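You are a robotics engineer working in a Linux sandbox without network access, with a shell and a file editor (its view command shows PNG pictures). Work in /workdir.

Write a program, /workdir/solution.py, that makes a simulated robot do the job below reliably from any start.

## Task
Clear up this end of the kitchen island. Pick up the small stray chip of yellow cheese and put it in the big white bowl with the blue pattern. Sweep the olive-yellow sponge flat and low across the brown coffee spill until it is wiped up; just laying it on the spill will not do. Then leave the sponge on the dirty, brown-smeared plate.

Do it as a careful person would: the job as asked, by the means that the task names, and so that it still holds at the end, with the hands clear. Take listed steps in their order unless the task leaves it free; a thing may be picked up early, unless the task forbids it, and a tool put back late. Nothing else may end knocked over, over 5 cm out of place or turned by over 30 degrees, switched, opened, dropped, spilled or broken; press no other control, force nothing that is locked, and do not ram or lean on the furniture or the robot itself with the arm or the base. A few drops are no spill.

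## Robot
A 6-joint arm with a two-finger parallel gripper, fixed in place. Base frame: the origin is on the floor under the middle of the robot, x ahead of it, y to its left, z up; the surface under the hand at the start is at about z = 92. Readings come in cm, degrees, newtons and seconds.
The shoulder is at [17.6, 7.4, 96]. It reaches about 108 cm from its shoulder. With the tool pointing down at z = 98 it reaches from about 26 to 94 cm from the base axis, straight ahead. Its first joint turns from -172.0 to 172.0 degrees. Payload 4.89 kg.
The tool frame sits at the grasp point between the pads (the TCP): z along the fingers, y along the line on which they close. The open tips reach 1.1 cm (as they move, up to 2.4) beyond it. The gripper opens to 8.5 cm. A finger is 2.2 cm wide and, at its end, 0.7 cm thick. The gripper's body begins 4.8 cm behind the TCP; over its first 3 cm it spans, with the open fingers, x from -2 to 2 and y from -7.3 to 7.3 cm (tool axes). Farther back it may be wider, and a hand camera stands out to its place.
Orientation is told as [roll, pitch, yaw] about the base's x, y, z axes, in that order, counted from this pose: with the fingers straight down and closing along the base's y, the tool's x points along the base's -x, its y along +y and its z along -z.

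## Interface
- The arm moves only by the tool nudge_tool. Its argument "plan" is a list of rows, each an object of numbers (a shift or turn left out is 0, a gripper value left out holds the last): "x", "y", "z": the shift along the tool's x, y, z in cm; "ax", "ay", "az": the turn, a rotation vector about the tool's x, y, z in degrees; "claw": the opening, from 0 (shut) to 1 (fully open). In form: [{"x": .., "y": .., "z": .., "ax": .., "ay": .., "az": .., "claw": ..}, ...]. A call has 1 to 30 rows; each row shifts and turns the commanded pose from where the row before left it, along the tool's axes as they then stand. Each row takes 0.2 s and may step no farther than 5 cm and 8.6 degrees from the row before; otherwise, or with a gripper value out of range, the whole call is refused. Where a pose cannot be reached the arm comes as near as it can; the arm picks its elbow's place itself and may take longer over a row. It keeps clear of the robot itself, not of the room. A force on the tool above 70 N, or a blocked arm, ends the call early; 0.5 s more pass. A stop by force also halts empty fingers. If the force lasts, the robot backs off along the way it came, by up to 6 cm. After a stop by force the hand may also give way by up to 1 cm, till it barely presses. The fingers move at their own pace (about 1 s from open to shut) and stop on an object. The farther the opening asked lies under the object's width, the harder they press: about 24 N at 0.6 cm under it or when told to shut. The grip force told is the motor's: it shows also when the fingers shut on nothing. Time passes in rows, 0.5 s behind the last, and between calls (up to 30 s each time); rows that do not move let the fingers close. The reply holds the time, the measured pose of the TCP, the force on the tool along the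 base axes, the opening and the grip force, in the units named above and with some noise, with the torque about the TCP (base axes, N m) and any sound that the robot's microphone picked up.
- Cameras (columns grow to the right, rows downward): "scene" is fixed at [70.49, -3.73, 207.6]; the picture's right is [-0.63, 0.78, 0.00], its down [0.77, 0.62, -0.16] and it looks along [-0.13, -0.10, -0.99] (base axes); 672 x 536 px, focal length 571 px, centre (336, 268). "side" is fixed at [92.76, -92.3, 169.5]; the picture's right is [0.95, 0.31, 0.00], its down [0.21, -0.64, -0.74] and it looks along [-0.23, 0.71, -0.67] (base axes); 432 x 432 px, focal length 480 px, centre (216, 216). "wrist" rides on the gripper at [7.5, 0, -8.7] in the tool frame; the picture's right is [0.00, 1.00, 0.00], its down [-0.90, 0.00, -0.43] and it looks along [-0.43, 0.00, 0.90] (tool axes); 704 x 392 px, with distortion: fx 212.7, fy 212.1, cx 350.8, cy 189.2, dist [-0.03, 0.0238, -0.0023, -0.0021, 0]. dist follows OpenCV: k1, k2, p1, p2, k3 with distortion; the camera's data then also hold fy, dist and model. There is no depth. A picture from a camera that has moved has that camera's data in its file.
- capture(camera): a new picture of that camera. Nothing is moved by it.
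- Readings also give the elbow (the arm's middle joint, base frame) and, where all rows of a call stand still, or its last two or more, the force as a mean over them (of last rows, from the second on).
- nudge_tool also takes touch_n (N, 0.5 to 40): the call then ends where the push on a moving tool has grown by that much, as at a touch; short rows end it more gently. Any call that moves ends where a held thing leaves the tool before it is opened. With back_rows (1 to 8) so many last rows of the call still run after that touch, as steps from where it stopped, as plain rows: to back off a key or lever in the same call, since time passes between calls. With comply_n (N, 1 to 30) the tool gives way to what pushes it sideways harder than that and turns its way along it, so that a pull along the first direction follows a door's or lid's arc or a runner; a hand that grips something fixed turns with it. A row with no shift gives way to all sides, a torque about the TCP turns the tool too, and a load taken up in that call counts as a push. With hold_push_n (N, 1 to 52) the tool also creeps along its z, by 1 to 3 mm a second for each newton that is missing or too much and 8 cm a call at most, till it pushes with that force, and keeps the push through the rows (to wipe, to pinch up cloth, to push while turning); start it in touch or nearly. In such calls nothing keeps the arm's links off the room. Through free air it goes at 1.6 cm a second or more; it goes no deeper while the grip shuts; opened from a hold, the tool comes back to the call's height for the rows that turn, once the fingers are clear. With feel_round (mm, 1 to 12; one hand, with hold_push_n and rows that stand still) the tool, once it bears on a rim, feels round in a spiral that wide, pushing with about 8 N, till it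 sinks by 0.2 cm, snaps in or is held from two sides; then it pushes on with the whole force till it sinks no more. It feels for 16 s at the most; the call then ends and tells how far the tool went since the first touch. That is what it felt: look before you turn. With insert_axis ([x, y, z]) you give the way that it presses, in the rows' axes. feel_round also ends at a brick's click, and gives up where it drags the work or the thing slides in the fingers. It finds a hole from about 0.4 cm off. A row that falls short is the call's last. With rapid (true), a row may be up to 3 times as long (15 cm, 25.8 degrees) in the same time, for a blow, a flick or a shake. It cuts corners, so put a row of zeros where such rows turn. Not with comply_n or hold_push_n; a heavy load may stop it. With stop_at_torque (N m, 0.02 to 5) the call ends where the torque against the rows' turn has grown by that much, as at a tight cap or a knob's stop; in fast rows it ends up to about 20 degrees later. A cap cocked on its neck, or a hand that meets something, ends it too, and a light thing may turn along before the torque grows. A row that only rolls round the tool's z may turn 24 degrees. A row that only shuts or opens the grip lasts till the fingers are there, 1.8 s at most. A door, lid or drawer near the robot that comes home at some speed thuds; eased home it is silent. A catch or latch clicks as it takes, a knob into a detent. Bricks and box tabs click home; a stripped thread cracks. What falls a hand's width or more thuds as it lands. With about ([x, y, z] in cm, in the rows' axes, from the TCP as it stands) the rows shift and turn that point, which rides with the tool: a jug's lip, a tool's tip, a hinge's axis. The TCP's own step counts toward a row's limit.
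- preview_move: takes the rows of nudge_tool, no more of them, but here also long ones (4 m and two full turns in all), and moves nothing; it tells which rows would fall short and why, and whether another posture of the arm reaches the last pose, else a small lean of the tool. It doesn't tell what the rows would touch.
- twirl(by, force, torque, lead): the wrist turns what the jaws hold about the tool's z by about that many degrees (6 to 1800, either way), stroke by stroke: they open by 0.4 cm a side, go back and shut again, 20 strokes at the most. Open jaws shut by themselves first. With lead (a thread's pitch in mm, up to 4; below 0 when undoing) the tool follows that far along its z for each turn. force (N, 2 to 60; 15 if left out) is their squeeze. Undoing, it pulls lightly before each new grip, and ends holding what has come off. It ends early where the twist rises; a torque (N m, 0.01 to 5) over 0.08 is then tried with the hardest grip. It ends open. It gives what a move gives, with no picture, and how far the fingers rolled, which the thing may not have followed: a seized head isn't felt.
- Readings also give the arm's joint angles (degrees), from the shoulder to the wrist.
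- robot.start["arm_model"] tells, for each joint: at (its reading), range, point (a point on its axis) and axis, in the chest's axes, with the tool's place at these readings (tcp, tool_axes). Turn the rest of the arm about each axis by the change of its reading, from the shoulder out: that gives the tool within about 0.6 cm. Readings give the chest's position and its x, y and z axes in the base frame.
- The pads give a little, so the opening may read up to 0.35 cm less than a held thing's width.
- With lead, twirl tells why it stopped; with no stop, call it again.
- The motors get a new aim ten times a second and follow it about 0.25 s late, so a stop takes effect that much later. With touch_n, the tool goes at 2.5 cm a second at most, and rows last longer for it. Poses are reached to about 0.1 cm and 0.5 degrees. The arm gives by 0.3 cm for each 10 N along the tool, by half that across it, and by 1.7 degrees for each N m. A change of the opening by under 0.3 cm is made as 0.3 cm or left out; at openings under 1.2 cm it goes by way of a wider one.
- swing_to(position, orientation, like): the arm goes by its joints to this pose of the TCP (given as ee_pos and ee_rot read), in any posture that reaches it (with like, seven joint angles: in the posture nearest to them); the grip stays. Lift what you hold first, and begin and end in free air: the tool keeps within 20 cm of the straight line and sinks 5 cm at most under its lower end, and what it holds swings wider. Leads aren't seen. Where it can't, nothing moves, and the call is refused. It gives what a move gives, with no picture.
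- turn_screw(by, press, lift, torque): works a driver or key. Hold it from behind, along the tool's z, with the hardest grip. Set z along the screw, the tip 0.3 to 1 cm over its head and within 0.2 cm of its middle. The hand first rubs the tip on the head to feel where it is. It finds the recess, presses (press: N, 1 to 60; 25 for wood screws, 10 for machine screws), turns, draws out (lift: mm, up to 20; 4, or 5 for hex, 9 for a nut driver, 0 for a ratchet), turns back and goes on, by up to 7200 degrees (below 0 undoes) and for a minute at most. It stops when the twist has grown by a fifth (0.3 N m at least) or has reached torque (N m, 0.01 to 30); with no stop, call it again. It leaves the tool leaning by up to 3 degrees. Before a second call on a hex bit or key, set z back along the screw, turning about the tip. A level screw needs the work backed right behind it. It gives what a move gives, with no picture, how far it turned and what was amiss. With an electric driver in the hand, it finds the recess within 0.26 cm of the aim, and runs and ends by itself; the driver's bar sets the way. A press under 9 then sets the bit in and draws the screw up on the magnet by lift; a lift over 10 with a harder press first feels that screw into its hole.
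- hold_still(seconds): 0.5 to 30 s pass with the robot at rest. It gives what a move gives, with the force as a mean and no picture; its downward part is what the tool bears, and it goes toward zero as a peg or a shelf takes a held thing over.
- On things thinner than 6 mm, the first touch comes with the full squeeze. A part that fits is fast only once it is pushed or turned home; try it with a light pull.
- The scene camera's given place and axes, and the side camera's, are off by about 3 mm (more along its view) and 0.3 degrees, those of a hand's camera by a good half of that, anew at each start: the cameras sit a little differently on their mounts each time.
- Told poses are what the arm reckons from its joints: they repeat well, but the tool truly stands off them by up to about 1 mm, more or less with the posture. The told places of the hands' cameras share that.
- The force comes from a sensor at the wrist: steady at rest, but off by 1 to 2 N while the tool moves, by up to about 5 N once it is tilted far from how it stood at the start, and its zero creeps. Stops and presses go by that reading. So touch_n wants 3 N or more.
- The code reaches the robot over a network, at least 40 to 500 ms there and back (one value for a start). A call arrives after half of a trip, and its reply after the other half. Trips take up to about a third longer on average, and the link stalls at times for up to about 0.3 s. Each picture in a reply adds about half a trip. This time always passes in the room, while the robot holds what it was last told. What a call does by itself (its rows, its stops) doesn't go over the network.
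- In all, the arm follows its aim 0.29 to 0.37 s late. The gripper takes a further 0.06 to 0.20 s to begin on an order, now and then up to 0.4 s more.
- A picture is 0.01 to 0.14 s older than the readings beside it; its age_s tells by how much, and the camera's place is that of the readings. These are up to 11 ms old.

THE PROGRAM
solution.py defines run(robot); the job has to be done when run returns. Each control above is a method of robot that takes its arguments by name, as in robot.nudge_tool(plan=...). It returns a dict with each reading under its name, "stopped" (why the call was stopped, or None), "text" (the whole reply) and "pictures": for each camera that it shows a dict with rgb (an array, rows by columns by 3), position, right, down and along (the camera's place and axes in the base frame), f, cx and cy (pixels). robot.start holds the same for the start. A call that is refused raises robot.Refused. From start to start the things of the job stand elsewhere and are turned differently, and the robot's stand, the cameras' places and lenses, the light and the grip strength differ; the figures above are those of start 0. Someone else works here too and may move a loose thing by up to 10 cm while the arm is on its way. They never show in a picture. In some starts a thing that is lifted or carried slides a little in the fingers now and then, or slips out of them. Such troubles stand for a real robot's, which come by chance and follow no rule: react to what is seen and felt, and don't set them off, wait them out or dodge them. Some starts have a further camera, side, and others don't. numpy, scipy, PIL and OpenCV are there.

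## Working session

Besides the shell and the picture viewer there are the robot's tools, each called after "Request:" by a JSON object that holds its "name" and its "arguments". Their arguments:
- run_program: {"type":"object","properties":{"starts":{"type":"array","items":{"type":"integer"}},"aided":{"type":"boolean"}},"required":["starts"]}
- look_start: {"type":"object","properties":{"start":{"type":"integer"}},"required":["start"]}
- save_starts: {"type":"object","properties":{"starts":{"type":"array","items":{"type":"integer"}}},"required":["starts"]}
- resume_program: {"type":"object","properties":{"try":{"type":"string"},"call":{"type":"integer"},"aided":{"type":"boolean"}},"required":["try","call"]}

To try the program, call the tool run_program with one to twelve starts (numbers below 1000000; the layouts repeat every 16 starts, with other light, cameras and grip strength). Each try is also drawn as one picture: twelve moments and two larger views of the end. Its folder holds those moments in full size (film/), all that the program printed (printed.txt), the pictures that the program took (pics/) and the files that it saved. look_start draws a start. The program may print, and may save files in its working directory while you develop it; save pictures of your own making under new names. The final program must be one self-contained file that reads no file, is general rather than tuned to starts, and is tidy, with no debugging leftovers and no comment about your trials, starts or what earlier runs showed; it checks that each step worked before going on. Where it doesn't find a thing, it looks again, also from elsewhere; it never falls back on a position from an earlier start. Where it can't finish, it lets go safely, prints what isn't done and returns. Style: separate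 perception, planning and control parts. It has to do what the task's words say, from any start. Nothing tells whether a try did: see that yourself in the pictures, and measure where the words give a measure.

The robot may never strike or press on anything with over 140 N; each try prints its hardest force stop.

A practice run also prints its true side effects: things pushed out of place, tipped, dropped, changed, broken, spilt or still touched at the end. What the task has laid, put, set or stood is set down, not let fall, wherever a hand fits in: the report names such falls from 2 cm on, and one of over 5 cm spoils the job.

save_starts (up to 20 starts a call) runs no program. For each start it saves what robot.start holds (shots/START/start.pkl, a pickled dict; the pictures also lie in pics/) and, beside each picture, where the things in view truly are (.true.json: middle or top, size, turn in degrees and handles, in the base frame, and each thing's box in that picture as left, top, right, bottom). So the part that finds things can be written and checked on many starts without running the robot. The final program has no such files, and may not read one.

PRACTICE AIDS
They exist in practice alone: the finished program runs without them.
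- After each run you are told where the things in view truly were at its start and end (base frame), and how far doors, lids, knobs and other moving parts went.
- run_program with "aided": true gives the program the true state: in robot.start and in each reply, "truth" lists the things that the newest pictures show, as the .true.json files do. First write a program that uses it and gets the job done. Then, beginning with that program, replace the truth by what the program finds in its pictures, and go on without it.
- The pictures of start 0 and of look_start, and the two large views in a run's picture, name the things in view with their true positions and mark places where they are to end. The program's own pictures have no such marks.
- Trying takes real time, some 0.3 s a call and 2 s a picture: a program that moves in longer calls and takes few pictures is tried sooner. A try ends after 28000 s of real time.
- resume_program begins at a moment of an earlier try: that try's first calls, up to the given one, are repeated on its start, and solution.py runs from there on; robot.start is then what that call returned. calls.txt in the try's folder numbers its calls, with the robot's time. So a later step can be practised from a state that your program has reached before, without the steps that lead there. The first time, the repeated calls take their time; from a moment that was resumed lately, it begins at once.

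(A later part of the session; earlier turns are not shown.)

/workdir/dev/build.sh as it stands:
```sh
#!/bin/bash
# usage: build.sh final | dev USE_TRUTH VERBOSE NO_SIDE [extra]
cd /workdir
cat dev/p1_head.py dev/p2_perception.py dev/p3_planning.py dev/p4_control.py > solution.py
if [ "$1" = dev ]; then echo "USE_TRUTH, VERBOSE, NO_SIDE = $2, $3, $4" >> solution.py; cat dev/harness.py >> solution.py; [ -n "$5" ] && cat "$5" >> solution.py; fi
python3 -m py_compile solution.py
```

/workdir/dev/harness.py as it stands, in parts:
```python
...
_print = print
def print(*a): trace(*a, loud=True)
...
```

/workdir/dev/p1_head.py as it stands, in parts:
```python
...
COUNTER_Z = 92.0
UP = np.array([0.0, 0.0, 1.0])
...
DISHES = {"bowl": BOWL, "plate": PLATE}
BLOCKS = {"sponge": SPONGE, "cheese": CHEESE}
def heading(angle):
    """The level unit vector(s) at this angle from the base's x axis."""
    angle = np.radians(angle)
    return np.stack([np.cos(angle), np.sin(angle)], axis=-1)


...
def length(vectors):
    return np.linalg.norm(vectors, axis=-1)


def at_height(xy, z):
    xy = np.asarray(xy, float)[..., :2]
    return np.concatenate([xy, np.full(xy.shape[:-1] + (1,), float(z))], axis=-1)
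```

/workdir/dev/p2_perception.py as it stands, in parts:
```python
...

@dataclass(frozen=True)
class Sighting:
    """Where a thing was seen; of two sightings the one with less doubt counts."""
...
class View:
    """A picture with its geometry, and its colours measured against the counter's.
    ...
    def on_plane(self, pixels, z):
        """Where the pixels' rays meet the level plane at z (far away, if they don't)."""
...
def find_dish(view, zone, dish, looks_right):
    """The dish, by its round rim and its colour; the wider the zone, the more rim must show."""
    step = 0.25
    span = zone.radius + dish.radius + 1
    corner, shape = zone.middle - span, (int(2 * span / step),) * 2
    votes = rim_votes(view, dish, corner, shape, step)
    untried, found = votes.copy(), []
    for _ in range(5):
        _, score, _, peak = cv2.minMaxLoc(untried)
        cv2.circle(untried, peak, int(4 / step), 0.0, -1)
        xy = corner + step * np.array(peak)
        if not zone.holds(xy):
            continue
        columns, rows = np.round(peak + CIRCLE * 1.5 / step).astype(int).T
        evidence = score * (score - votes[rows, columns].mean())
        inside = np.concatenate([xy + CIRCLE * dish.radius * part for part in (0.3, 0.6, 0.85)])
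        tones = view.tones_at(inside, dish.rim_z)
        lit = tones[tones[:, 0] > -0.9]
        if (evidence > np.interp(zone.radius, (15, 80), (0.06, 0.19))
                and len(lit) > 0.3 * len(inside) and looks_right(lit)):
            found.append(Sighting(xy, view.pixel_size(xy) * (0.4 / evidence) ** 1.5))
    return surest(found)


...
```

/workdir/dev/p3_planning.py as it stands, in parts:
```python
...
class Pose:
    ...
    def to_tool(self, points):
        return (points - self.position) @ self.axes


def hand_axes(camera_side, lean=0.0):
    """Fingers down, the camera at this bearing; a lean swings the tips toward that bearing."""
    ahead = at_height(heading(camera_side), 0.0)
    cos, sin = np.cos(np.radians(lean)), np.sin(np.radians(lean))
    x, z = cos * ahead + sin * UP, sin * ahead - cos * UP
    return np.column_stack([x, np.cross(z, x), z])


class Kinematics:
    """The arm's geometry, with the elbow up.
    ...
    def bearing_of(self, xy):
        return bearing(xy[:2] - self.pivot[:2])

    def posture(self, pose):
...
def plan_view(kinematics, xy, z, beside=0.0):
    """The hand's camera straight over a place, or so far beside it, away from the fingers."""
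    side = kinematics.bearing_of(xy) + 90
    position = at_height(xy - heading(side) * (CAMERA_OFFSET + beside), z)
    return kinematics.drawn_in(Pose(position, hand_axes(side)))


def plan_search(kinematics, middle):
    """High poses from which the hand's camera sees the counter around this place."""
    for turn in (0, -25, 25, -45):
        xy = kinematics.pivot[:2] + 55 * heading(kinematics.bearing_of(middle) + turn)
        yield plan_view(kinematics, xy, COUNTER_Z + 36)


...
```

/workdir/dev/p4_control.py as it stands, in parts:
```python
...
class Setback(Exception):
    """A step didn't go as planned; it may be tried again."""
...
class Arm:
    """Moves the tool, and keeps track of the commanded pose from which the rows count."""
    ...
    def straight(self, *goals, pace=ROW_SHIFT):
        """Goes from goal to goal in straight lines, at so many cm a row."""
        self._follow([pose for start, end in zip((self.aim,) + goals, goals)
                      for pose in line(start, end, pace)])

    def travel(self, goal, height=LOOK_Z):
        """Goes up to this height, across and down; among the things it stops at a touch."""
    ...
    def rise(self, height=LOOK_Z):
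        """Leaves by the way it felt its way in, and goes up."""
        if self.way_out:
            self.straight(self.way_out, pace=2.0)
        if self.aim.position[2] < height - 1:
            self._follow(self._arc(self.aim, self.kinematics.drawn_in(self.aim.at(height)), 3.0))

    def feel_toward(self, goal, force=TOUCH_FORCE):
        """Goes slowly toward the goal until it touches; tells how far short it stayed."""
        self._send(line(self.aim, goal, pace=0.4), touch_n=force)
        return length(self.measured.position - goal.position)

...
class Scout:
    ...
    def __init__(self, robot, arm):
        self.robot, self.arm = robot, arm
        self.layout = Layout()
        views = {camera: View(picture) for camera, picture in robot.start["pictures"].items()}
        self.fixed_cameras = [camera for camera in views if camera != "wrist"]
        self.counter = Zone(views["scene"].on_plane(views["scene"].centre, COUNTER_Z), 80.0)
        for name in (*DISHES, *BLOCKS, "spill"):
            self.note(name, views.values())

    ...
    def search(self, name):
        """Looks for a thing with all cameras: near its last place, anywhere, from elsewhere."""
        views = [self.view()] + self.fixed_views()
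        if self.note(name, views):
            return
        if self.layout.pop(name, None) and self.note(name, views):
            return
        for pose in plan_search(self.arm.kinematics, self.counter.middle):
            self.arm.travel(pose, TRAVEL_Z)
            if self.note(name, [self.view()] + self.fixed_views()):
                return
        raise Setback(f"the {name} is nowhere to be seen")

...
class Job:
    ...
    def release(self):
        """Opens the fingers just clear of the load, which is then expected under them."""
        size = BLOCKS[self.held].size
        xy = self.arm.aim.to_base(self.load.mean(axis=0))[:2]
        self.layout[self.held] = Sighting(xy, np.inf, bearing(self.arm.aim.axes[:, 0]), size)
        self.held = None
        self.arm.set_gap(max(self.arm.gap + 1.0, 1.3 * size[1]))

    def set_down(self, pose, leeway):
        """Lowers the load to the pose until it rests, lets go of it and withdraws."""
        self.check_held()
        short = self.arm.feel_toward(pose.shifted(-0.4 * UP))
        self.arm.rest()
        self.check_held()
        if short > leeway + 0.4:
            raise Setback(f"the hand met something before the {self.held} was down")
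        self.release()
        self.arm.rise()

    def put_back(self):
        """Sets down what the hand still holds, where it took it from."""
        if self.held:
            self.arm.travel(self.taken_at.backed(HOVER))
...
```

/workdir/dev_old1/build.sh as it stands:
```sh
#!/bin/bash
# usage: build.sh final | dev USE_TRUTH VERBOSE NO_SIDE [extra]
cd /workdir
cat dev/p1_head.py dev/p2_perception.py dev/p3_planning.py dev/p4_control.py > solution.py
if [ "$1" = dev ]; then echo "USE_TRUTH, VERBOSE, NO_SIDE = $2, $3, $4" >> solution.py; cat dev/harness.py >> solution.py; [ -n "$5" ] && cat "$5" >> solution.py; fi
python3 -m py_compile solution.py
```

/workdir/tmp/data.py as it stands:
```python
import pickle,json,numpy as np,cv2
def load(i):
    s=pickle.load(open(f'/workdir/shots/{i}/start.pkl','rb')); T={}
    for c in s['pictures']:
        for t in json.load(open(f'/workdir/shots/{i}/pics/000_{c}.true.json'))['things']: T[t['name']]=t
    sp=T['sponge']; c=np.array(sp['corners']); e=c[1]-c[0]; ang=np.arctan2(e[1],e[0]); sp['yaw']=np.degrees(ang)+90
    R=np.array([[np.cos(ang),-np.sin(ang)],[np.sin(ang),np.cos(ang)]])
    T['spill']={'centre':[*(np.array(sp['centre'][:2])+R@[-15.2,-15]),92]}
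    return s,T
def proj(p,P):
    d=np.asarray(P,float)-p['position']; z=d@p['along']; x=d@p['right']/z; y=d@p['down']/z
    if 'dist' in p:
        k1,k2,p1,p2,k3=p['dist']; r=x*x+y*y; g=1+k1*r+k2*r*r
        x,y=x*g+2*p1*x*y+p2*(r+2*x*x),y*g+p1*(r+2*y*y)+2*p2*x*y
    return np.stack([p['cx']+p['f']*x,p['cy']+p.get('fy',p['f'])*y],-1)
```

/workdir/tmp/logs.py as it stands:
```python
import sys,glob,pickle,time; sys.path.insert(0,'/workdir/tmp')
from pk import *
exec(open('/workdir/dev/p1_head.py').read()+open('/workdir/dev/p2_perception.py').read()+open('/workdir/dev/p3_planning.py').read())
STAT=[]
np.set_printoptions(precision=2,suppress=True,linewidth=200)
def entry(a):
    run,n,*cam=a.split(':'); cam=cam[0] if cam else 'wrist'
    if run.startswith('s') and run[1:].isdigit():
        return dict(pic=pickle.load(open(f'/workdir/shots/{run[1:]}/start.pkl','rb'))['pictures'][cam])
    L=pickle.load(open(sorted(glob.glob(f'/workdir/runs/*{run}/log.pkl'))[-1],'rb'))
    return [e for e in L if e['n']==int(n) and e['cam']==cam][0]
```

View /workdir/tmp/a.png

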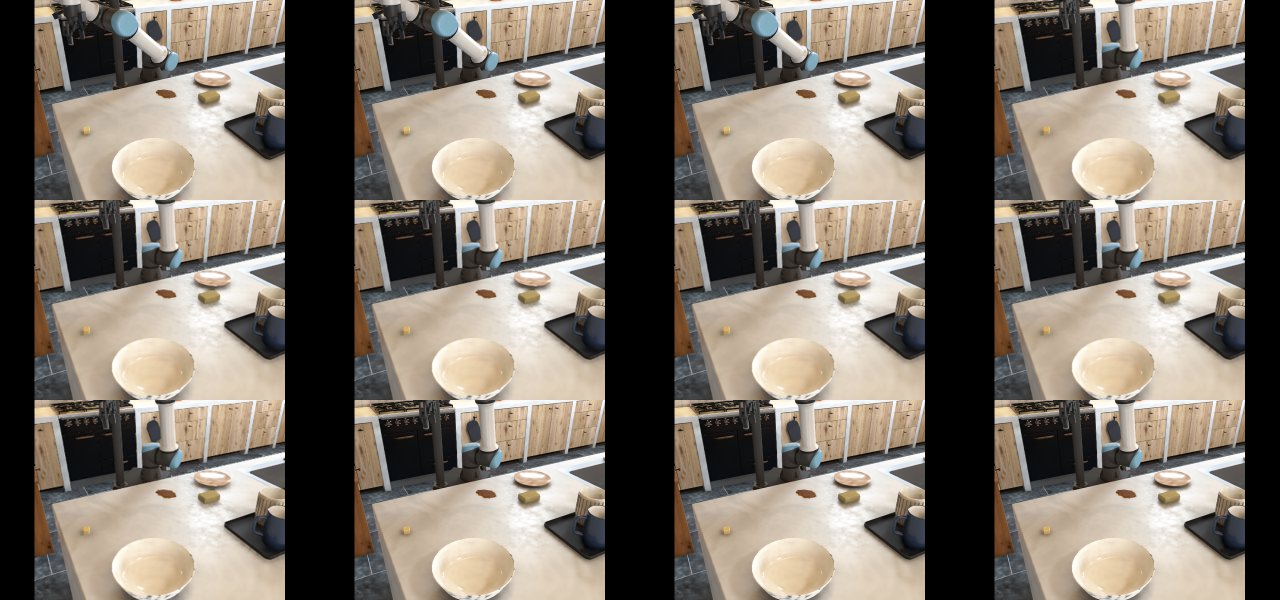

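```bash
cd /workdir && cat > tmp/x1.py <<'E'

def run(robot):
    arm = Arm(robot); K = arm.kinematics
    def swing(goal, like=None):
        s, _, _, _, yaw, roll = K.posture(goal)
        rpy = Rotation.from_matrix(goal.axes @ hand_axes(180).T).as_euler("xyz", degrees=True)
        try:
            r = robot.swing_to(position=goal.position.tolist(), orientation=rpy.tolist(), like=like or [s, 0, 0, 80, 80, yaw, roll])
            arm.reading = r; arm.aim = arm.measured
            return True
        except robot.Refused as e: return False
    p = arm.measured; q = robot.start['joint angles']
    b = K.bearing_of(p.position)
    for name, d in (('in', at_height(-8 * heading(b), 0)), ('left', at_height(8 * heading(b + 90), 0)), ('down', -5 * UP), ('up', 3 * UP)):
        v = p.to_tool(p.position + d)
        r = robot.preview_move(plan=[dict(x=v[0], y=v[1], z=v[2])]); _print(name, r['text'][:300])
    arm.straight(Pose(at_height(K.pivot[:2] + 48 * heading(b + 10), 122), p.axes))
    _print([l for l in arm.reading['text'].split('\n') if not l.startswith(('ee_', 'ft_', 'chest', 'wrist', 'finger'))])
    here = arm.measured; q = arm.reading['joint angles']
    for turn in (25, 35, 45, 55, 65):
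        for z in (122, 132):
            ok = swing(plan_view(K, K.pivot[:2] + 55 * heading(b + turn), z))
            back = ok and any(swing(here, q) for _ in range(2))
            if ok and not back:
                arm.travel(plan_view(K, K.pivot[:2] + 55 * heading(b + 50), 128)); back = swing(here, q)
            _print(turn, z, ok, back)
            if ok and not back: return
E
dev/build.sh dev 0 0 0 tmp/x1.py
```

```text
(no output)
```

Request:
{"name": "run_program", "arguments": {"starts": [136,44], "aided": true}}

```text
start 136: the program ran to its end; ended at 112 s after 27 calls; force stops 0; side effects: none; picture: runs/014_start136/film.png
truly, at the start (base frame, cm): hard cheese middle [8.0, -71.2, 93.0], turned 147.0 degrees; patterned bowl middle [40.4, -88.3, 96.3], turned -40.0 degrees; sponge middle [38.9, -46.0, 93.6]; supper plate middle [38.0, -26.0, 93.0], turned -132.0 degrees
truly, at the end (base frame, cm): hard cheese middle [8.0, -71.2, 93.0], turned 147.0 degrees; patterned bowl middle [40.4, -88.3, 96.3], turned -40.0 degrees; sponge middle [38.9, -46.0, 93.6]; supper plate middle [38.0, -26.0, 93.0], turned -132.0 degrees
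in would fall short: row 1 (row 1: the arm would meet the robot's body; short by 7.5 cm and 0.0 degrees; no clear posture reaches the last pose from here; it does with the tool turned by [0.0, 30.0, 0.0] degrees about the base axes)
left would fall short: row 1 (row 1: joint 3 at its end (1 is at the shoulder); short by 2.0 cm and 0.0 degrees; no clear posture reaches the last pose from here; it does with the tool turned by [-11.0, 11.0, 0.0] degrees about the base axes)
down would fall short: row 1 (row 1: the arm would meet the robot's body; short by 3.9 cm and 0.0 degrees; no clear posture reaches the last pose from here; it does with the tool turned by [0.0, 30.0, 0.0] degrees about the base axes)
up would fall short: row 1 (row 1: joint 3 at its end (1 is at the shoulder); short by 2.8 cm and 0.0 degrees; no clear posture reaches the last pose from here; it does with the tool turned by [0.0, 30.0, 0.0] degrees about the base axes)
['time_s: 1.4', 'joint angles: [-123.7, 47.4, 0.0, 13.1, 240.7, -89.9, 56.4]', 'elbow: [-10.82, -26.39, 124.79]', "out of reach, approached as far as the arm can: row 2 (row 2: the arm would meet the robot's body; short by 2.3 cm and 0.0 degrees)", "joints allow a turn about the tool's z of: [110.0, -230.0]"]
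25 122 False False
25 132 True True
35 122 True True
35 132 True True
45 122 True True
45 132 True True
55 122 True True
55 132 True True
65 122 True True
65 132 True True

start 44: the program ran to its end; ended at 108 s after 24 calls; force stops 0; side effects: none; picture: runs/014_start44/film.png
truly, at the start (base frame, cm): hard cheese middle [7.6, -82.8, 93.0], turned 123.0 degrees; patterned bowl middle [40.9, -100.4, 96.3], turned -6.0 degrees; sponge middle [49.5, -42.4, 93.6]; supper plate middle [48.1, -20.5, 93.0], turned -54.0 degrees
truly, at the end (base frame, cm): hard cheese middle [7.6, -82.8, 93.0], turned 123.0 degrees; patterned bowl middle [40.9, -100.4, 96.3], turned -6.0 degrees; sponge middle [49.5, -42.4, 93.6]; supper plate middle [48.1, -20.5, 93.0], turned -54.0 degrees
in would fall short: row 1 (row 1: the arm would meet the robot's body; short by 7.1 cm and 0.0 degrees; no clear posture reaches the last pose from here; it does with the tool turned by [0.0, 30.0, 0.0] degrees about the base axes)
left every row is in reach
down would fall short: row 1 (row 1: the arm would meet the robot's body; short by 2.7 cm and 0.0 degrees; no clear posture reaches the last pose from here; it does with the tool turned by [0.0, 15.0, 0.0] degrees about the base axes)
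up would fall short: row 1 (row 1: joint 3 at its end (1 is at the shoulder); short by 2.4 cm and 0.0 degrees; no clear posture reaches the last pose from here; it does with the tool turned by [0.0, 15.0, 0.0] degrees about the base axes)
['time_s: 2.7', 'joint angles: [-118.9, 44.1, 0.0, 19.0, 243.1, -90.0, 61.1]', 'elbow: [-7.71, -26.19, 126.5]', "out of reach, approached as far as the arm can: row 2 (row 2: the arm would meet the robot's body; short by 1.7 cm and 0.0 degrees)", "joints allow a turn about the tool's z of: [110.0, -230.0]"]
25 122 False False
25 132 True True
35 122 True True
35 132 True True
45 122 True True
45 132 True True
55 122 True True
55 132 True True
65 122 True True
65 132 True True
```

```bash
cd /workdir && python3 - <<'E'
s=open('dev/p2_perception.py').read()
s=s.replace('''    """The dish, by its round rim and its colour; the wider the zone, the more rim must show."""''','''    """The dish, by its round rim and its colour; where it is expected, less rim need show."""''')
s=s.replace('''        if (evidence > np.interp(zone.radius, (15, 80), (0.06, 0.19))
                and len(lit) > 0.3 * len(inside) and looks_right(lit)):
''','''        needed = 0.05 if length(xy - zone.middle) < 2.5 else 0.19
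        if evidence > needed and len(lit) > 0.3 * len(inside) and looks_right(lit):
''')
open('dev/p2_perception.py','w').write(s)
s=open('dev/p4_control.py').read()
s=s.replace('''    def feel_toward(self''','''    def has_planned_posture(self):
        """Whether the joints stand as the kinematics have them, the wrist not flipped."""
        swing, _, _, _, yaw, roll = self.kinematics.posture(self.measured)
        joints = np.array(self.reading["joint angles"])
        return np.allclose(joints[[0, 5, 6]], (swing, yaw, roll), atol=15)

    def swing_to_planned_posture(self, goals):
        """Goes by the joints to the first of these poses that there is a way to."""
        for goal in goals:
            swing, _, _, _, yaw, roll = self.kinematics.posture(goal)
            turn = Rotation.from_matrix(goal.axes @ hand_axes(180).T)
            try:
                self.reading = self.robot.swing_to(
                    position=goal.position.tolist(),
                    orientation=turn.as_euler("xyz", degrees=True).tolist(),
                    like=[float(angle) for angle in (swing, 0, 0, 80, 80, yaw, roll)])
            except self.robot.Refused:
                continue
            self.aim = self.measured
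            if self.has_planned_posture():
                return
        raise Setback("the arm doesn't get into its working posture")

    def feel_toward(self''')
s=s.replace('''            self.release()
        self.arm.rise()

    def take_sponge''','''            self.release()
        self.arm.rise()
        if not self.arm.has_planned_posture():
            self.arm.swing_to_planned_posture(self.scout.lookouts)

    def take_sponge''')
s=s.replace('''        for name in (*DISHES, *BLOCKS, "spill"):''','''        self.lookouts = plan_lookouts(arm.kinematics, self.counter.middle)
        for name in (*DISHES, *BLOCKS, "spill"):''')
s=s.replace("for pose in plan_search(self.arm.kinematics, self.counter.middle):","for pose in self.lookouts:")
open('dev/p4_control.py','w').write(s)
s=open('dev/p3_planning.py').read()
old=s[s.index("def plan_search"):s.index("@dataclass(frozen=True)\nclass Grip")]
new='''def plan_lookouts(kinematics, middle):
    """High poses from which the hand's camera sees the counter around this place."""
    ahead = kinematics.bearing_of(middle)
    return [plan_view(kinematics, kinematics.pivot[:2] + distance * heading(ahead + turn),
                      COUNTER_Z + 36)
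            for distance, turn in ((55, 0), (55, 25), (65, -15), (55, -40), (45, 10))]


'''
s=s.replace(old,new)
open('dev/p3_planning.py','w').write(s)
E
dev/build.sh dev 0 0 0; python3 - <<'E'
import sys; sys.path.insert(0,'/workdir/tmp')
from logs import *
from data import load
ids=sorted(int(p.split('/')[-2]) for p in glob.glob('/workdir/shots/*/start.pkl'))
out=[]
for i in ids:
    s,T=load(i); K=Kinematics(s); v=View(s['pictures']['scene']); m=v.on_plane(v.centre,92)
    bs=K.bearing_of(np.array(T['sponge']['centre']))
    out.append([length(m-K.pivot[:2]),K.bearing_of(m)-bs,max(length(m-T[n]['centre'][:2]) for n in('sponge','hard cheese','patterned bowl','supper plate')),v.origin[2],-v.axes[2,2]])
print(np.percentile(out,[0,10,50,90,100],axis=0))
E
grep -h "stains" runs/010*/trace.txt | paste - - | head -12; grep -h "press_sponge_down" runs/010_start10[0-2]/trace.txt | cut -c1-170
```

```text
[[ 40.27 -38.49  31.6  137.54   0.29]
 [ 51.97 -23.21  35.7  170.68   0.64]
 [ 60.31 -14.31  42.63 200.19   0.91]
 [ 67.25  -3.89  50.08 207.58   0.99]
 [ 91.55  21.45  78.44 208.99   1.  ]]
45 ['look_for_stains', 'travel'] 9 t 75.6 [51.31, -28.65, 110.07] [0.1, 0.2, -111.9] F [0.4, 0.1, 0.0] gap 4.2 4.7 q 92.1 65.0  	   stains 66.12 in sight 0.9949270767279645
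60 ['look_for_stains', 'travel'] 10 t 121.4 [51.38, -28.68, 110.06] [-0.2, 0.2, -112.2] F [-0.3, 0.1, -0.3] gap 4.2 4.1 q 91.8 65.4  	   stains 0.0 in sight 1.0
75 ['look_for_stains', 'travel'] 10 t 134.4 [45.73, -28.57, 110.11] [0.1, 0.1, -114.6] F [0.7, -0.6, 0.0] gap 4.19 4.6 q 98.7 62.9  	   stains 65.52 in sight 0.9760554505356017
90 ['look_for_stains', 'travel'] 11 t 183.8 [45.83, -28.59, 110.05] [-0.4, 0.1, -114.7] F [0.9, -0.6, -0.8] gap 4.19 4.9 q 98.3 63.3  	   stains 0.0 in sight 1.0
44 ['look_for_stains', 'travel'] 10 t 76.8 [45.77, -28.39, 110.06] [0.3, 0.0, -114.4] F [0.5, 0.2, 0.2] gap 4.16 4.9 q 99.0 62.9  	   stains 63.84 in sight 0.9788425637834475
59 ['look_for_stains', 'travel'] 11 t 123.9 [45.84, -28.43, 109.98] [0.0, 0.1, -114.3] F [-0.2, 0.0, 0.0] gap 4.16 4.7 q 98.8 62.9  	   stains 0.0 in sight 1.0
45 ['look_for_stains', 'travel'] 9 t 71.7 [50.63, -33.39, 110.08] [0.2, 0.0, -116.6] F [0.2, 0.8, -0.1] gap 4.2 5.2 q 89.0 65.9  	   stains 62.92 in sight 0.9814169570267132
60 ['look_for_stains', 'travel'] 11 t 116.3 [50.65, -33.39, 110.04] [-0.2, 0.2, -116.9] F [-0.7, 0.6, 0.0] gap 4.2 5.1 q 88.7 66.1  	   stains 0.0 in sight 1.0
60 ['look_for_stains', 'travel'] 10 t 92.9 [8.83, -47.63, 110.02] [0.0, 0.1, -165.0] F [-0.1, -0.3, 0.2] gap 4.28 4.5 q 100.4 62.1  	   stains 67.84 in sight 0.9934013197360528
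75 ['look_for_stains', 'travel'] 11 t 138.9 [8.86, -47.58, 109.96] [0.2, -0.3, -164.8] F [-0.9, 0.5, -0.8] gap 4.28 4.6 q 100.7 62.1  	   stains 0.0 in sight 1.0
58 ['look_for_stains', 'travel'] 9 t 98.4 [46.85, -23.65, 110.04] [-0.2, 0.3, -108.3] F [0.4, 0.3, 0.5] gap 4.24 4.2 q 100.8 61.7  	   stains 65.16 in sight 0.9851804123711341
73 ['look_for_stains', 'travel'] 10 t 146.6 [46.86, -23.64, 110.0] [-0.2, 0.1, -108.3] F [0.6, 0.6, 0.4] gap 4.24 4.6 q 100.9 61.8  	   stains 0.0 in sight 1.0
49 ['press_sponge_down', 'travel'] 5 t 78.4 [46.4, -21.12, 106.99] [0.3, 0.0, -90.1] F [0.0, 0.0, 0.0] gap 4.2 5.0 q 107.2 45.3  
50 ['press_sponge_down', 'travel'] 22 t 83.5 [46.45, -21.15, 97.29] [0.3, 0.1, -90.2] F [0.0, -0.2, 0.3] gap 4.2 4.5 q 118.1 45.4  
52 ['press_sponge_down', 'rest'] 0 t 85.7 [46.45, -21.15, 97.31] [0.3, 0.1, -90.2] F [-0.1, -0.1, 0.3] gap 4.2 5.0 q 118.1 45.4  
53 ['press_sponge_down', 'feel_toward'] 8 t 88.0 [46.43, -21.16, 95.43] [0.3, 0.0, -90.2] F [0.1, 0.3, 4.6] gap 4.28 6.5 q 119.9 45.4  
54 ['press_sponge_down', 'rest'] 0 t 89.1 [46.42, -21.16, 95.42] [0.3, 0.0, -90.2] F [0.0, 0.1, 4.7] gap 4.28 6.3 q 120.0 45.4  
79 ['press_sponge_down', 'travel'] 6 t 138.5 [41.43, -21.21, 107.1] [-0.1, 0.0, -90.1] F [0.7, -0.6, -0.2] gap 4.19 4.1 q 112.0 40.3  
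80 ['press_sponge_down', 'travel'] 22 t 143.8 [41.49, -21.27, 97.35] [-0.2, 0.1, -90.2] F [0.1, -0.3, -0.3] gap 4.19 4.6 q 123.4 40.4  
82 ['press_sponge_down', 'rest'] 0 t 146.4 [41.49, -21.27, 97.36] [-0.2, 0.1, -90.2] F [0.0, -0.3, -0.1] gap 4.19 4.7 q 123.4 40.4  
83 ['press_sponge_down', 'feel_toward'] 7 t 148.8 [41.46, -21.29, 95.52] [-0.1, 0.0, -90.2] F [-0.1, -0.4, 3.8] gap 4.25 6.3 q 125.4 40.4  
84 ['press_sponge_down', 'rest'] 0 t 150.1 [41.46, -21.29, 95.51] [-0.1, 0.0, -90.2] F [-0.5, -0.7, 3.2] gap 4.25 6.5 q 125.4 40.4  
48 ['press_sponge_down', 'travel'] 6 t 80.2 [41.58, -21.47, 107.02] [0.0, 0.0, -89.9] F [0.4, 0.1, 0.4] gap 4.16 5.4 q 112.0 40.0  
49 ['press_sponge_down', 'travel'] 22 t 85.3 [41.6, -21.51, 97.19] [0.0, 0.0, -90.0] F [0.3, -0.3, 0.4] gap 4.16 4.8 q 123.4 40.0  
51 ['press_sponge_down', 'rest'] 0 t 87.7 [41.6, -21.51, 97.2] [0.0, 0.0, -90.0] F [0.3, -0.4, 0.5] gap 4.16 4.7 q 123.4 40.0  
52 ['press_sponge_down', 'feel_toward'] 7 t 89.9 [41.59, -21.52, 95.37] [0.1, -0.1, -90.0] F [0.9, -0.5, 4.6] gap 4.2 6.2 q 125.3 40.0  
53 ['press_sponge_down', 'rest'] 0 t 91.0 [41.6, -21.52, 95.36] [0.0, 0.0, -90.0] F [0.8, -0.2, 4.3] gap 4.2 6.2 q 125.3 40.0  
```

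Request:
{"name": "run_program", "arguments": {"starts": [108,136,112,113,114,115,116,117,118,119,121,122], "aided": true}}

```text
start 108: the program ran to its end; ended at 148 s after 85 calls; force stops 0; side effects: none; picture: runs/015_start108/film.png
truly, at the start (base frame, cm): hard cheese middle [7.6, -82.8, 93.0], turned 123.0 degrees; patterned bowl middle [40.9, -100.4, 96.3], turned -6.0 degrees; sponge middle [49.5, -42.4, 93.6]; supper plate middle [48.1, -20.5, 93.0], turned -54.0 degrees
truly, at the end (base frame, cm): hard cheese middle [39.9, -97.7, 93.6], turned 22.0 degrees; patterned bowl middle [40.9, -100.4, 96.3], turned -6.0 degrees; sponge middle [48.0, -20.5, 94.5]; supper plate middle [48.1, -20.5, 93.0], turned -54.0 degrees
Done: cheese in the bowl, spill wiped up, sponge on the plate.
calls 85 time 147.7

start 136: the program ran to its end; ended at 146 s after 84 calls; force stops 0; side effects: none; picture: runs/015_start136/film.png
truly, at the start (base frame, cm): hard cheese middle [8.0, -71.2, 93.0], turned 147.0 degrees; patterned bowl middle [40.4, -88.3, 96.3], turned -40.0 degrees; sponge middle [38.9, -46.0, 93.6]; supper plate middle [38.0, -26.0, 93.0], turned -132.0 degrees
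truly, at the end (base frame, cm): hard cheese middle [39.3, -86.0, 93.6], turned 114.0 degrees; patterned bowl middle [40.4, -88.3, 96.3], turned -40.0 degrees; sponge middle [38.1, -26.0, 94.5]; supper plate middle [38.0, -26.0, 93.0], turned -132.0 degrees
   sight sponge 212 err [-4.3  -0.89] dyaw -40.5 (8.6, 5.6, 3.2) doubt 2.05
Done: cheese in the bowl, spill wiped up, sponge on the plate.
calls 84 time 145.4

start 112: the program ran to its end; ended at 142 s after 83 calls; force stops 0; side effects: none; picture: runs/015_start112/film.png
truly, at the start (base frame, cm): hard cheese middle [75.0, -52.8, 93.0], turned 47.0 degrees; patterned bowl middle [88.0, -32.7, 96.3], turned 117.0 degrees; sponge middle [65.0, -5.0, 93.6]; supper plate middle [45.2, 1.1, 93.0], turned -71.0 degrees
truly, at the end (base frame, cm): hard cheese middle [86.5, -31.9, 93.6], turned -18.0 degrees; patterned bowl middle [88.0, -32.7, 96.3], turned 117.0 degrees; sponge middle [45.3, 1.0, 94.5]; supper plate middle [45.2, 1.1, 93.0], turned -71.0 degrees
Done: cheese in the bowl, spill wiped up, sponge on the plate.
calls 83 time 141.7

start 113: the program ran to its end; ended at 151 s after 83 calls; force stops 0; side effects: none; picture: runs/015_start113/film.png
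truly, at the start (base frame, cm): hard cheese middle [76.2, -40.0, 93.0], turned 150.0 degrees; patterned bowl middle [98.6, -49.1, 96.3], turned -116.0 degrees; sponge middle [70.0, -5.0, 93.6]; supper plate middle [69.3, 15.5, 93.0], turned 86.0 degrees
truly, at the end (base frame, cm): hard cheese middle [96.0, -47.8, 93.6], turned 66.0 degrees; patterned bowl middle [98.6, -49.1, 96.3], turned -116.0 degrees; sponge middle [69.2, 15.6, 94.5]; supper plate middle [69.3, 15.5, 93.0], turned 86.0 degrees; ribbed mug middle [98.7, 6.9, 98.9], turned 35.0 degrees; wooden cooking spoon middle [102.4, 23.6, 109.7], turned -155.0 degrees; stoneware spoon jug middle [102.0, 25.0, 105.3], turned -160.0 degrees; black tray middle [102.0, 0.0, 92.8], turned 180.0 degrees; skimmer middle [107.0, 28.5, 110.6], turned 24.0 degrees; speckled mug middle [106.5, -5.4, 98.9], turned -125.0 degrees; wooden trivet middle [104.5, 25.9, 94.5], turned 180.0 degrees
truly, parts that move: pop-up plug slides from 0 (shut) to 6 (open) mm: 0 at the start, 0 to 0 on the way, 0 at the end
Done: cheese in the bowl, spill wiped up, sponge on the plate.
calls 83 time 149.9

start 114: the program ran to its end; ended at 152 s after 83 calls; force stops 0; side effects: none; picture: runs/015_start114/film.png
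truly, at the start (base frame, cm): hard cheese middle [26.2, -80.6, 93.0], turned -140.0 degrees; patterned bowl middle [48.9, -96.5, 96.3], turned -68.0 degrees; sponge middle [49.5, -42.4, 93.6]; supper plate middle [55.3, -10.5, 93.0], turned 81.0 degrees
truly, at the end (base frame, cm): hard cheese middle [47.6, -94.2, 93.6], turned 117.0 degrees; patterned bowl middle [48.9, -96.5, 96.3], turned -68.0 degrees; sponge middle [55.2, -10.6, 94.5]; supper plate middle [55.3, -10.5, 93.0], turned 81.0 degrees
truly, parts that move: pop-up plug slides from 0 (shut) to 6 (open) mm: 0 at the start, 0 to 0 on the way, 0 at the end
Done: cheese in the bowl, spill wiped up, sponge on the plate.
calls 83 time 151.1

start 115: the program ran to its end; ended at 139 s after 82 calls; force stops 0; side effects: none; picture: runs/015_start115/film.png
truly, at the start (base frame, cm): hard cheese middle [48.2, -30.1, 93.0], turned 29.0 degrees; patterned bowl middle [102.5, -42.7, 96.3], turned 7.0 degrees; sponge middle [65.0, 5.0, 93.6]; supper plate middle [44.9, 12.2, 93.0], turned -127.0 degrees
truly, at the end (base frame, cm): hard cheese middle [99.8, -41.8, 93.6], turned -20.0 degrees; patterned bowl middle [102.5, -42.7, 96.3], turned 7.0 degrees; sponge middle [44.9, 12.1, 94.5]; supper plate middle [44.9, 12.2, 93.0], turned -127.0 degrees
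Done: cheese in the bowl, spill wiped up, sponge on the plate.
calls 82 time 138.8

start 116: the program ran to its end; ended at 149 s after 82 calls; force stops 0; side effects: none; picture: runs/015_start116/film.png
truly, at the start (base frame, cm): hard cheese middle [49.8, -55.5, 93.0], turned -23.0 degrees; patterned bowl middle [97.9, -33.6, 96.3], turned -170.0 degrees; sponge middle [70.0, -5.0, 93.6]; supper plate middle [54.4, -1.3, 93.0], turned -78.0 degrees
truly, at the end (base frame, cm): hard cheese middle [98.0, -33.4, 93.6], turned -106.0 degrees; patterned bowl middle [97.9, -33.6, 96.3], turned -170.0 degrees; sponge middle [54.5, -1.3, 94.5]; supper plate middle [54.4, -1.3, 93.0], turned -78.0 degrees
Done: cheese in the bowl, spill wiped up, sponge on the plate.
calls 82 time 148.3

start 117: the program ran to its end; ended at 142 s after 83 calls; force stops 0; side effects: none; picture: runs/015_start117/film.png
truly, at the start (base frame, cm): hard cheese middle [60.2, -54.5, 93.0], turned 82.0 degrees; patterned bowl middle [99.5, -44.4, 96.3], turned 101.0 degrees; sponge middle [65.0, -5.0, 93.6]; supper plate middle [44.8, 15.7, 93.0], turned 35.0 degrees
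truly, at the end (base frame, cm): hard cheese middle [97.0, -43.3, 93.6], turned 68.0 degrees; patterned bowl middle [99.5, -44.4, 96.3], turned 101.0 degrees; sponge middle [44.7, 15.3, 94.5]; supper plate middle [44.8, 15.7, 93.0], turned 35.0 degrees
Done: cheese in the bowl, spill wiped up, sponge on the plate.
calls 83 time 141.8

start 118: the program ran to its end; ended at 160 s after 84 calls; force stops 0; side effects: none; picture: runs/015_start118/film.png
truly, at the start (base frame, cm): hard cheese middle [75.5, -33.1, 93.0], turned -76.0 degrees; patterned bowl middle [92.8, -48.5, 96.3], turned 87.0 degrees; sponge middle [65.0, -5.0, 93.6]; supper plate middle [68.3, 13.6, 93.0], turned -100.0 degrees
truly, at the end (base frame, cm): hard cheese middle [92.7, -48.1, 93.6], turned -115.0 degrees; patterned bowl middle [92.8, -48.5, 96.3], turned 87.0 degrees; sponge middle [68.0, 13.5, 94.5]; supper plate middle [68.3, 13.6, 93.0], turned -100.0 degrees; ribbed mug middle [93.7, 6.9, 98.9], turned 35.0 degrees; wooden cooking spoon middle [97.4, 23.6, 109.7], turned -155.0 degrees; stoneware spoon jug middle [97.0, 25.0, 105.3], turned -160.0 degrees; black tray middle [97.0, 0.0, 92.8], turned -180.0 degrees; speckled mug middle [101.5, -5.3, 98.9], turned -125.0 degrees; skimmer middle [101.9, 28.6, 110.6], turned 24.0 degrees; wooden trivet middle [99.5, 26.0, 94.5], turned -180.0 degrees; terracotta trivet middle [99.5, 26.0, 92.9], turned -180.0 degrees
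Done: cheese in the bowl, spill wiped up, sponge on the plate.
calls 84 time 158.5

start 119: the program ran to its end; ended at 153 s after 85 calls; force stops 0; side effects: none; picture: runs/015_start119/film.png
truly, at the start (base frame, cm): hard cheese middle [75.1, -44.3, 93.0], turned -88.0 degrees; patterned bowl middle [102.0, -43.8, 96.3], turned 72.0 degrees; sponge middle [70.0, -10.0, 93.6]; supper plate middle [68.2, 18.0, 93.0], turned 163.0 degrees
truly, at the end (base frame, cm): hard cheese middle [99.3, -42.9, 93.6], turned -111.0 degrees; patterned bowl middle [102.0, -43.8, 96.3], turned 72.0 degrees; sponge middle [68.1, 17.7, 94.5]; supper plate middle [68.2, 18.0, 93.0], turned 163.0 degrees; wooden cooking spoon middle [102.4, 18.6, 109.7], turned -155.0 degrees; ribbed mug middle [98.7, 1.9, 98.9], turned 35.0 degrees; stoneware spoon jug middle [102.0, 20.0, 105.3], turned -160.0 degrees; skimmer middle [107.0, 23.5, 110.6], turned 24.0 degrees; wooden trivet middle [104.5, 20.9, 94.5], turned 180.0 degrees; black tray middle [102.0, -5.0, 92.8], turned 180.0 degrees; terracotta trivet middle [104.5, 21.0, 92.9], turned 180.0 degrees
truly, parts that move: pop-up plug slides from 0 (shut) to 6 (open) mm: 0 at the start, 0 to 0 on the way, 0 at the end
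Done: cheese in the bowl, spill wiped up, sponge on the plate.
calls 85 time 152.3

start 121: the program ran to its end; ended at 153 s after 83 calls; force stops 0; side effects: none; picture: runs/015_start121/film.png
truly, at the start (base frame, cm): hard cheese middle [54.7, -42.9, 93.0], turned 130.0 degrees; patterned bowl middle [86.2, -42.0, 96.3], turned -44.0 degrees; sponge middle [65.0, 0.0, 93.6]; supper plate middle [59.2, 23.6, 93.0], turned -131.0 degrees
truly, at the end (base frame, cm): hard cheese middle [83.4, -40.8, 93.6], turned 66.0 degrees; patterned bowl middle [86.2, -42.0, 96.3], turned -44.0 degrees; sponge middle [59.3, 23.5, 94.5]; supper plate middle [59.2, 23.6, 93.0], turned -131.0 degrees; wooden cooking spoon middle [97.4, 28.6, 109.7], turned -155.0 degrees; ribbed mug middle [93.7, 11.9, 98.9], turned 35.0 degrees; stoneware spoon jug middle [97.0, 30.0, 105.3], turned -160.0 degrees; black tray middle [97.0, 5.0, 92.8], turned -180.0 degrees
truly, parts that move: pop-up plug slides from 0 (shut) to 6 (open) mm: 0 at the start, 0 to 0 on the way, 0 at the end
Done: cheese in the bowl, spill wiped up, sponge on the plate.
calls 83 time 151.8

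start 122: the program ran to its end; ended at 149 s after 83 calls; force stops 0; side effects: none; picture: runs/015_start122/film.png
truly, at the start (base frame, cm): hard cheese middle [52.7, -50.7, 93.0], turned -179.0 degrees; patterned bowl middle [82.1, -37.7, 96.3], turned 77.0 degrees; sponge middle [65.0, 0.0, 93.6]; supper plate middle [41.9, 4.9, 93.0], turned -88.0 degrees
truly, at the end (base frame, cm): hard cheese middle [81.9, -37.5, 93.6], turned 157.0 degrees; patterned bowl middle [82.1, -37.7, 96.3], turned 77.0 degrees; sponge middle [42.2, 5.0, 94.5]; supper plate middle [41.9, 4.9, 93.0], turned -88.0 degrees
Done: cheese in the bowl, spill wiped up, sponge on the plate.
calls 83 time 147.8
```

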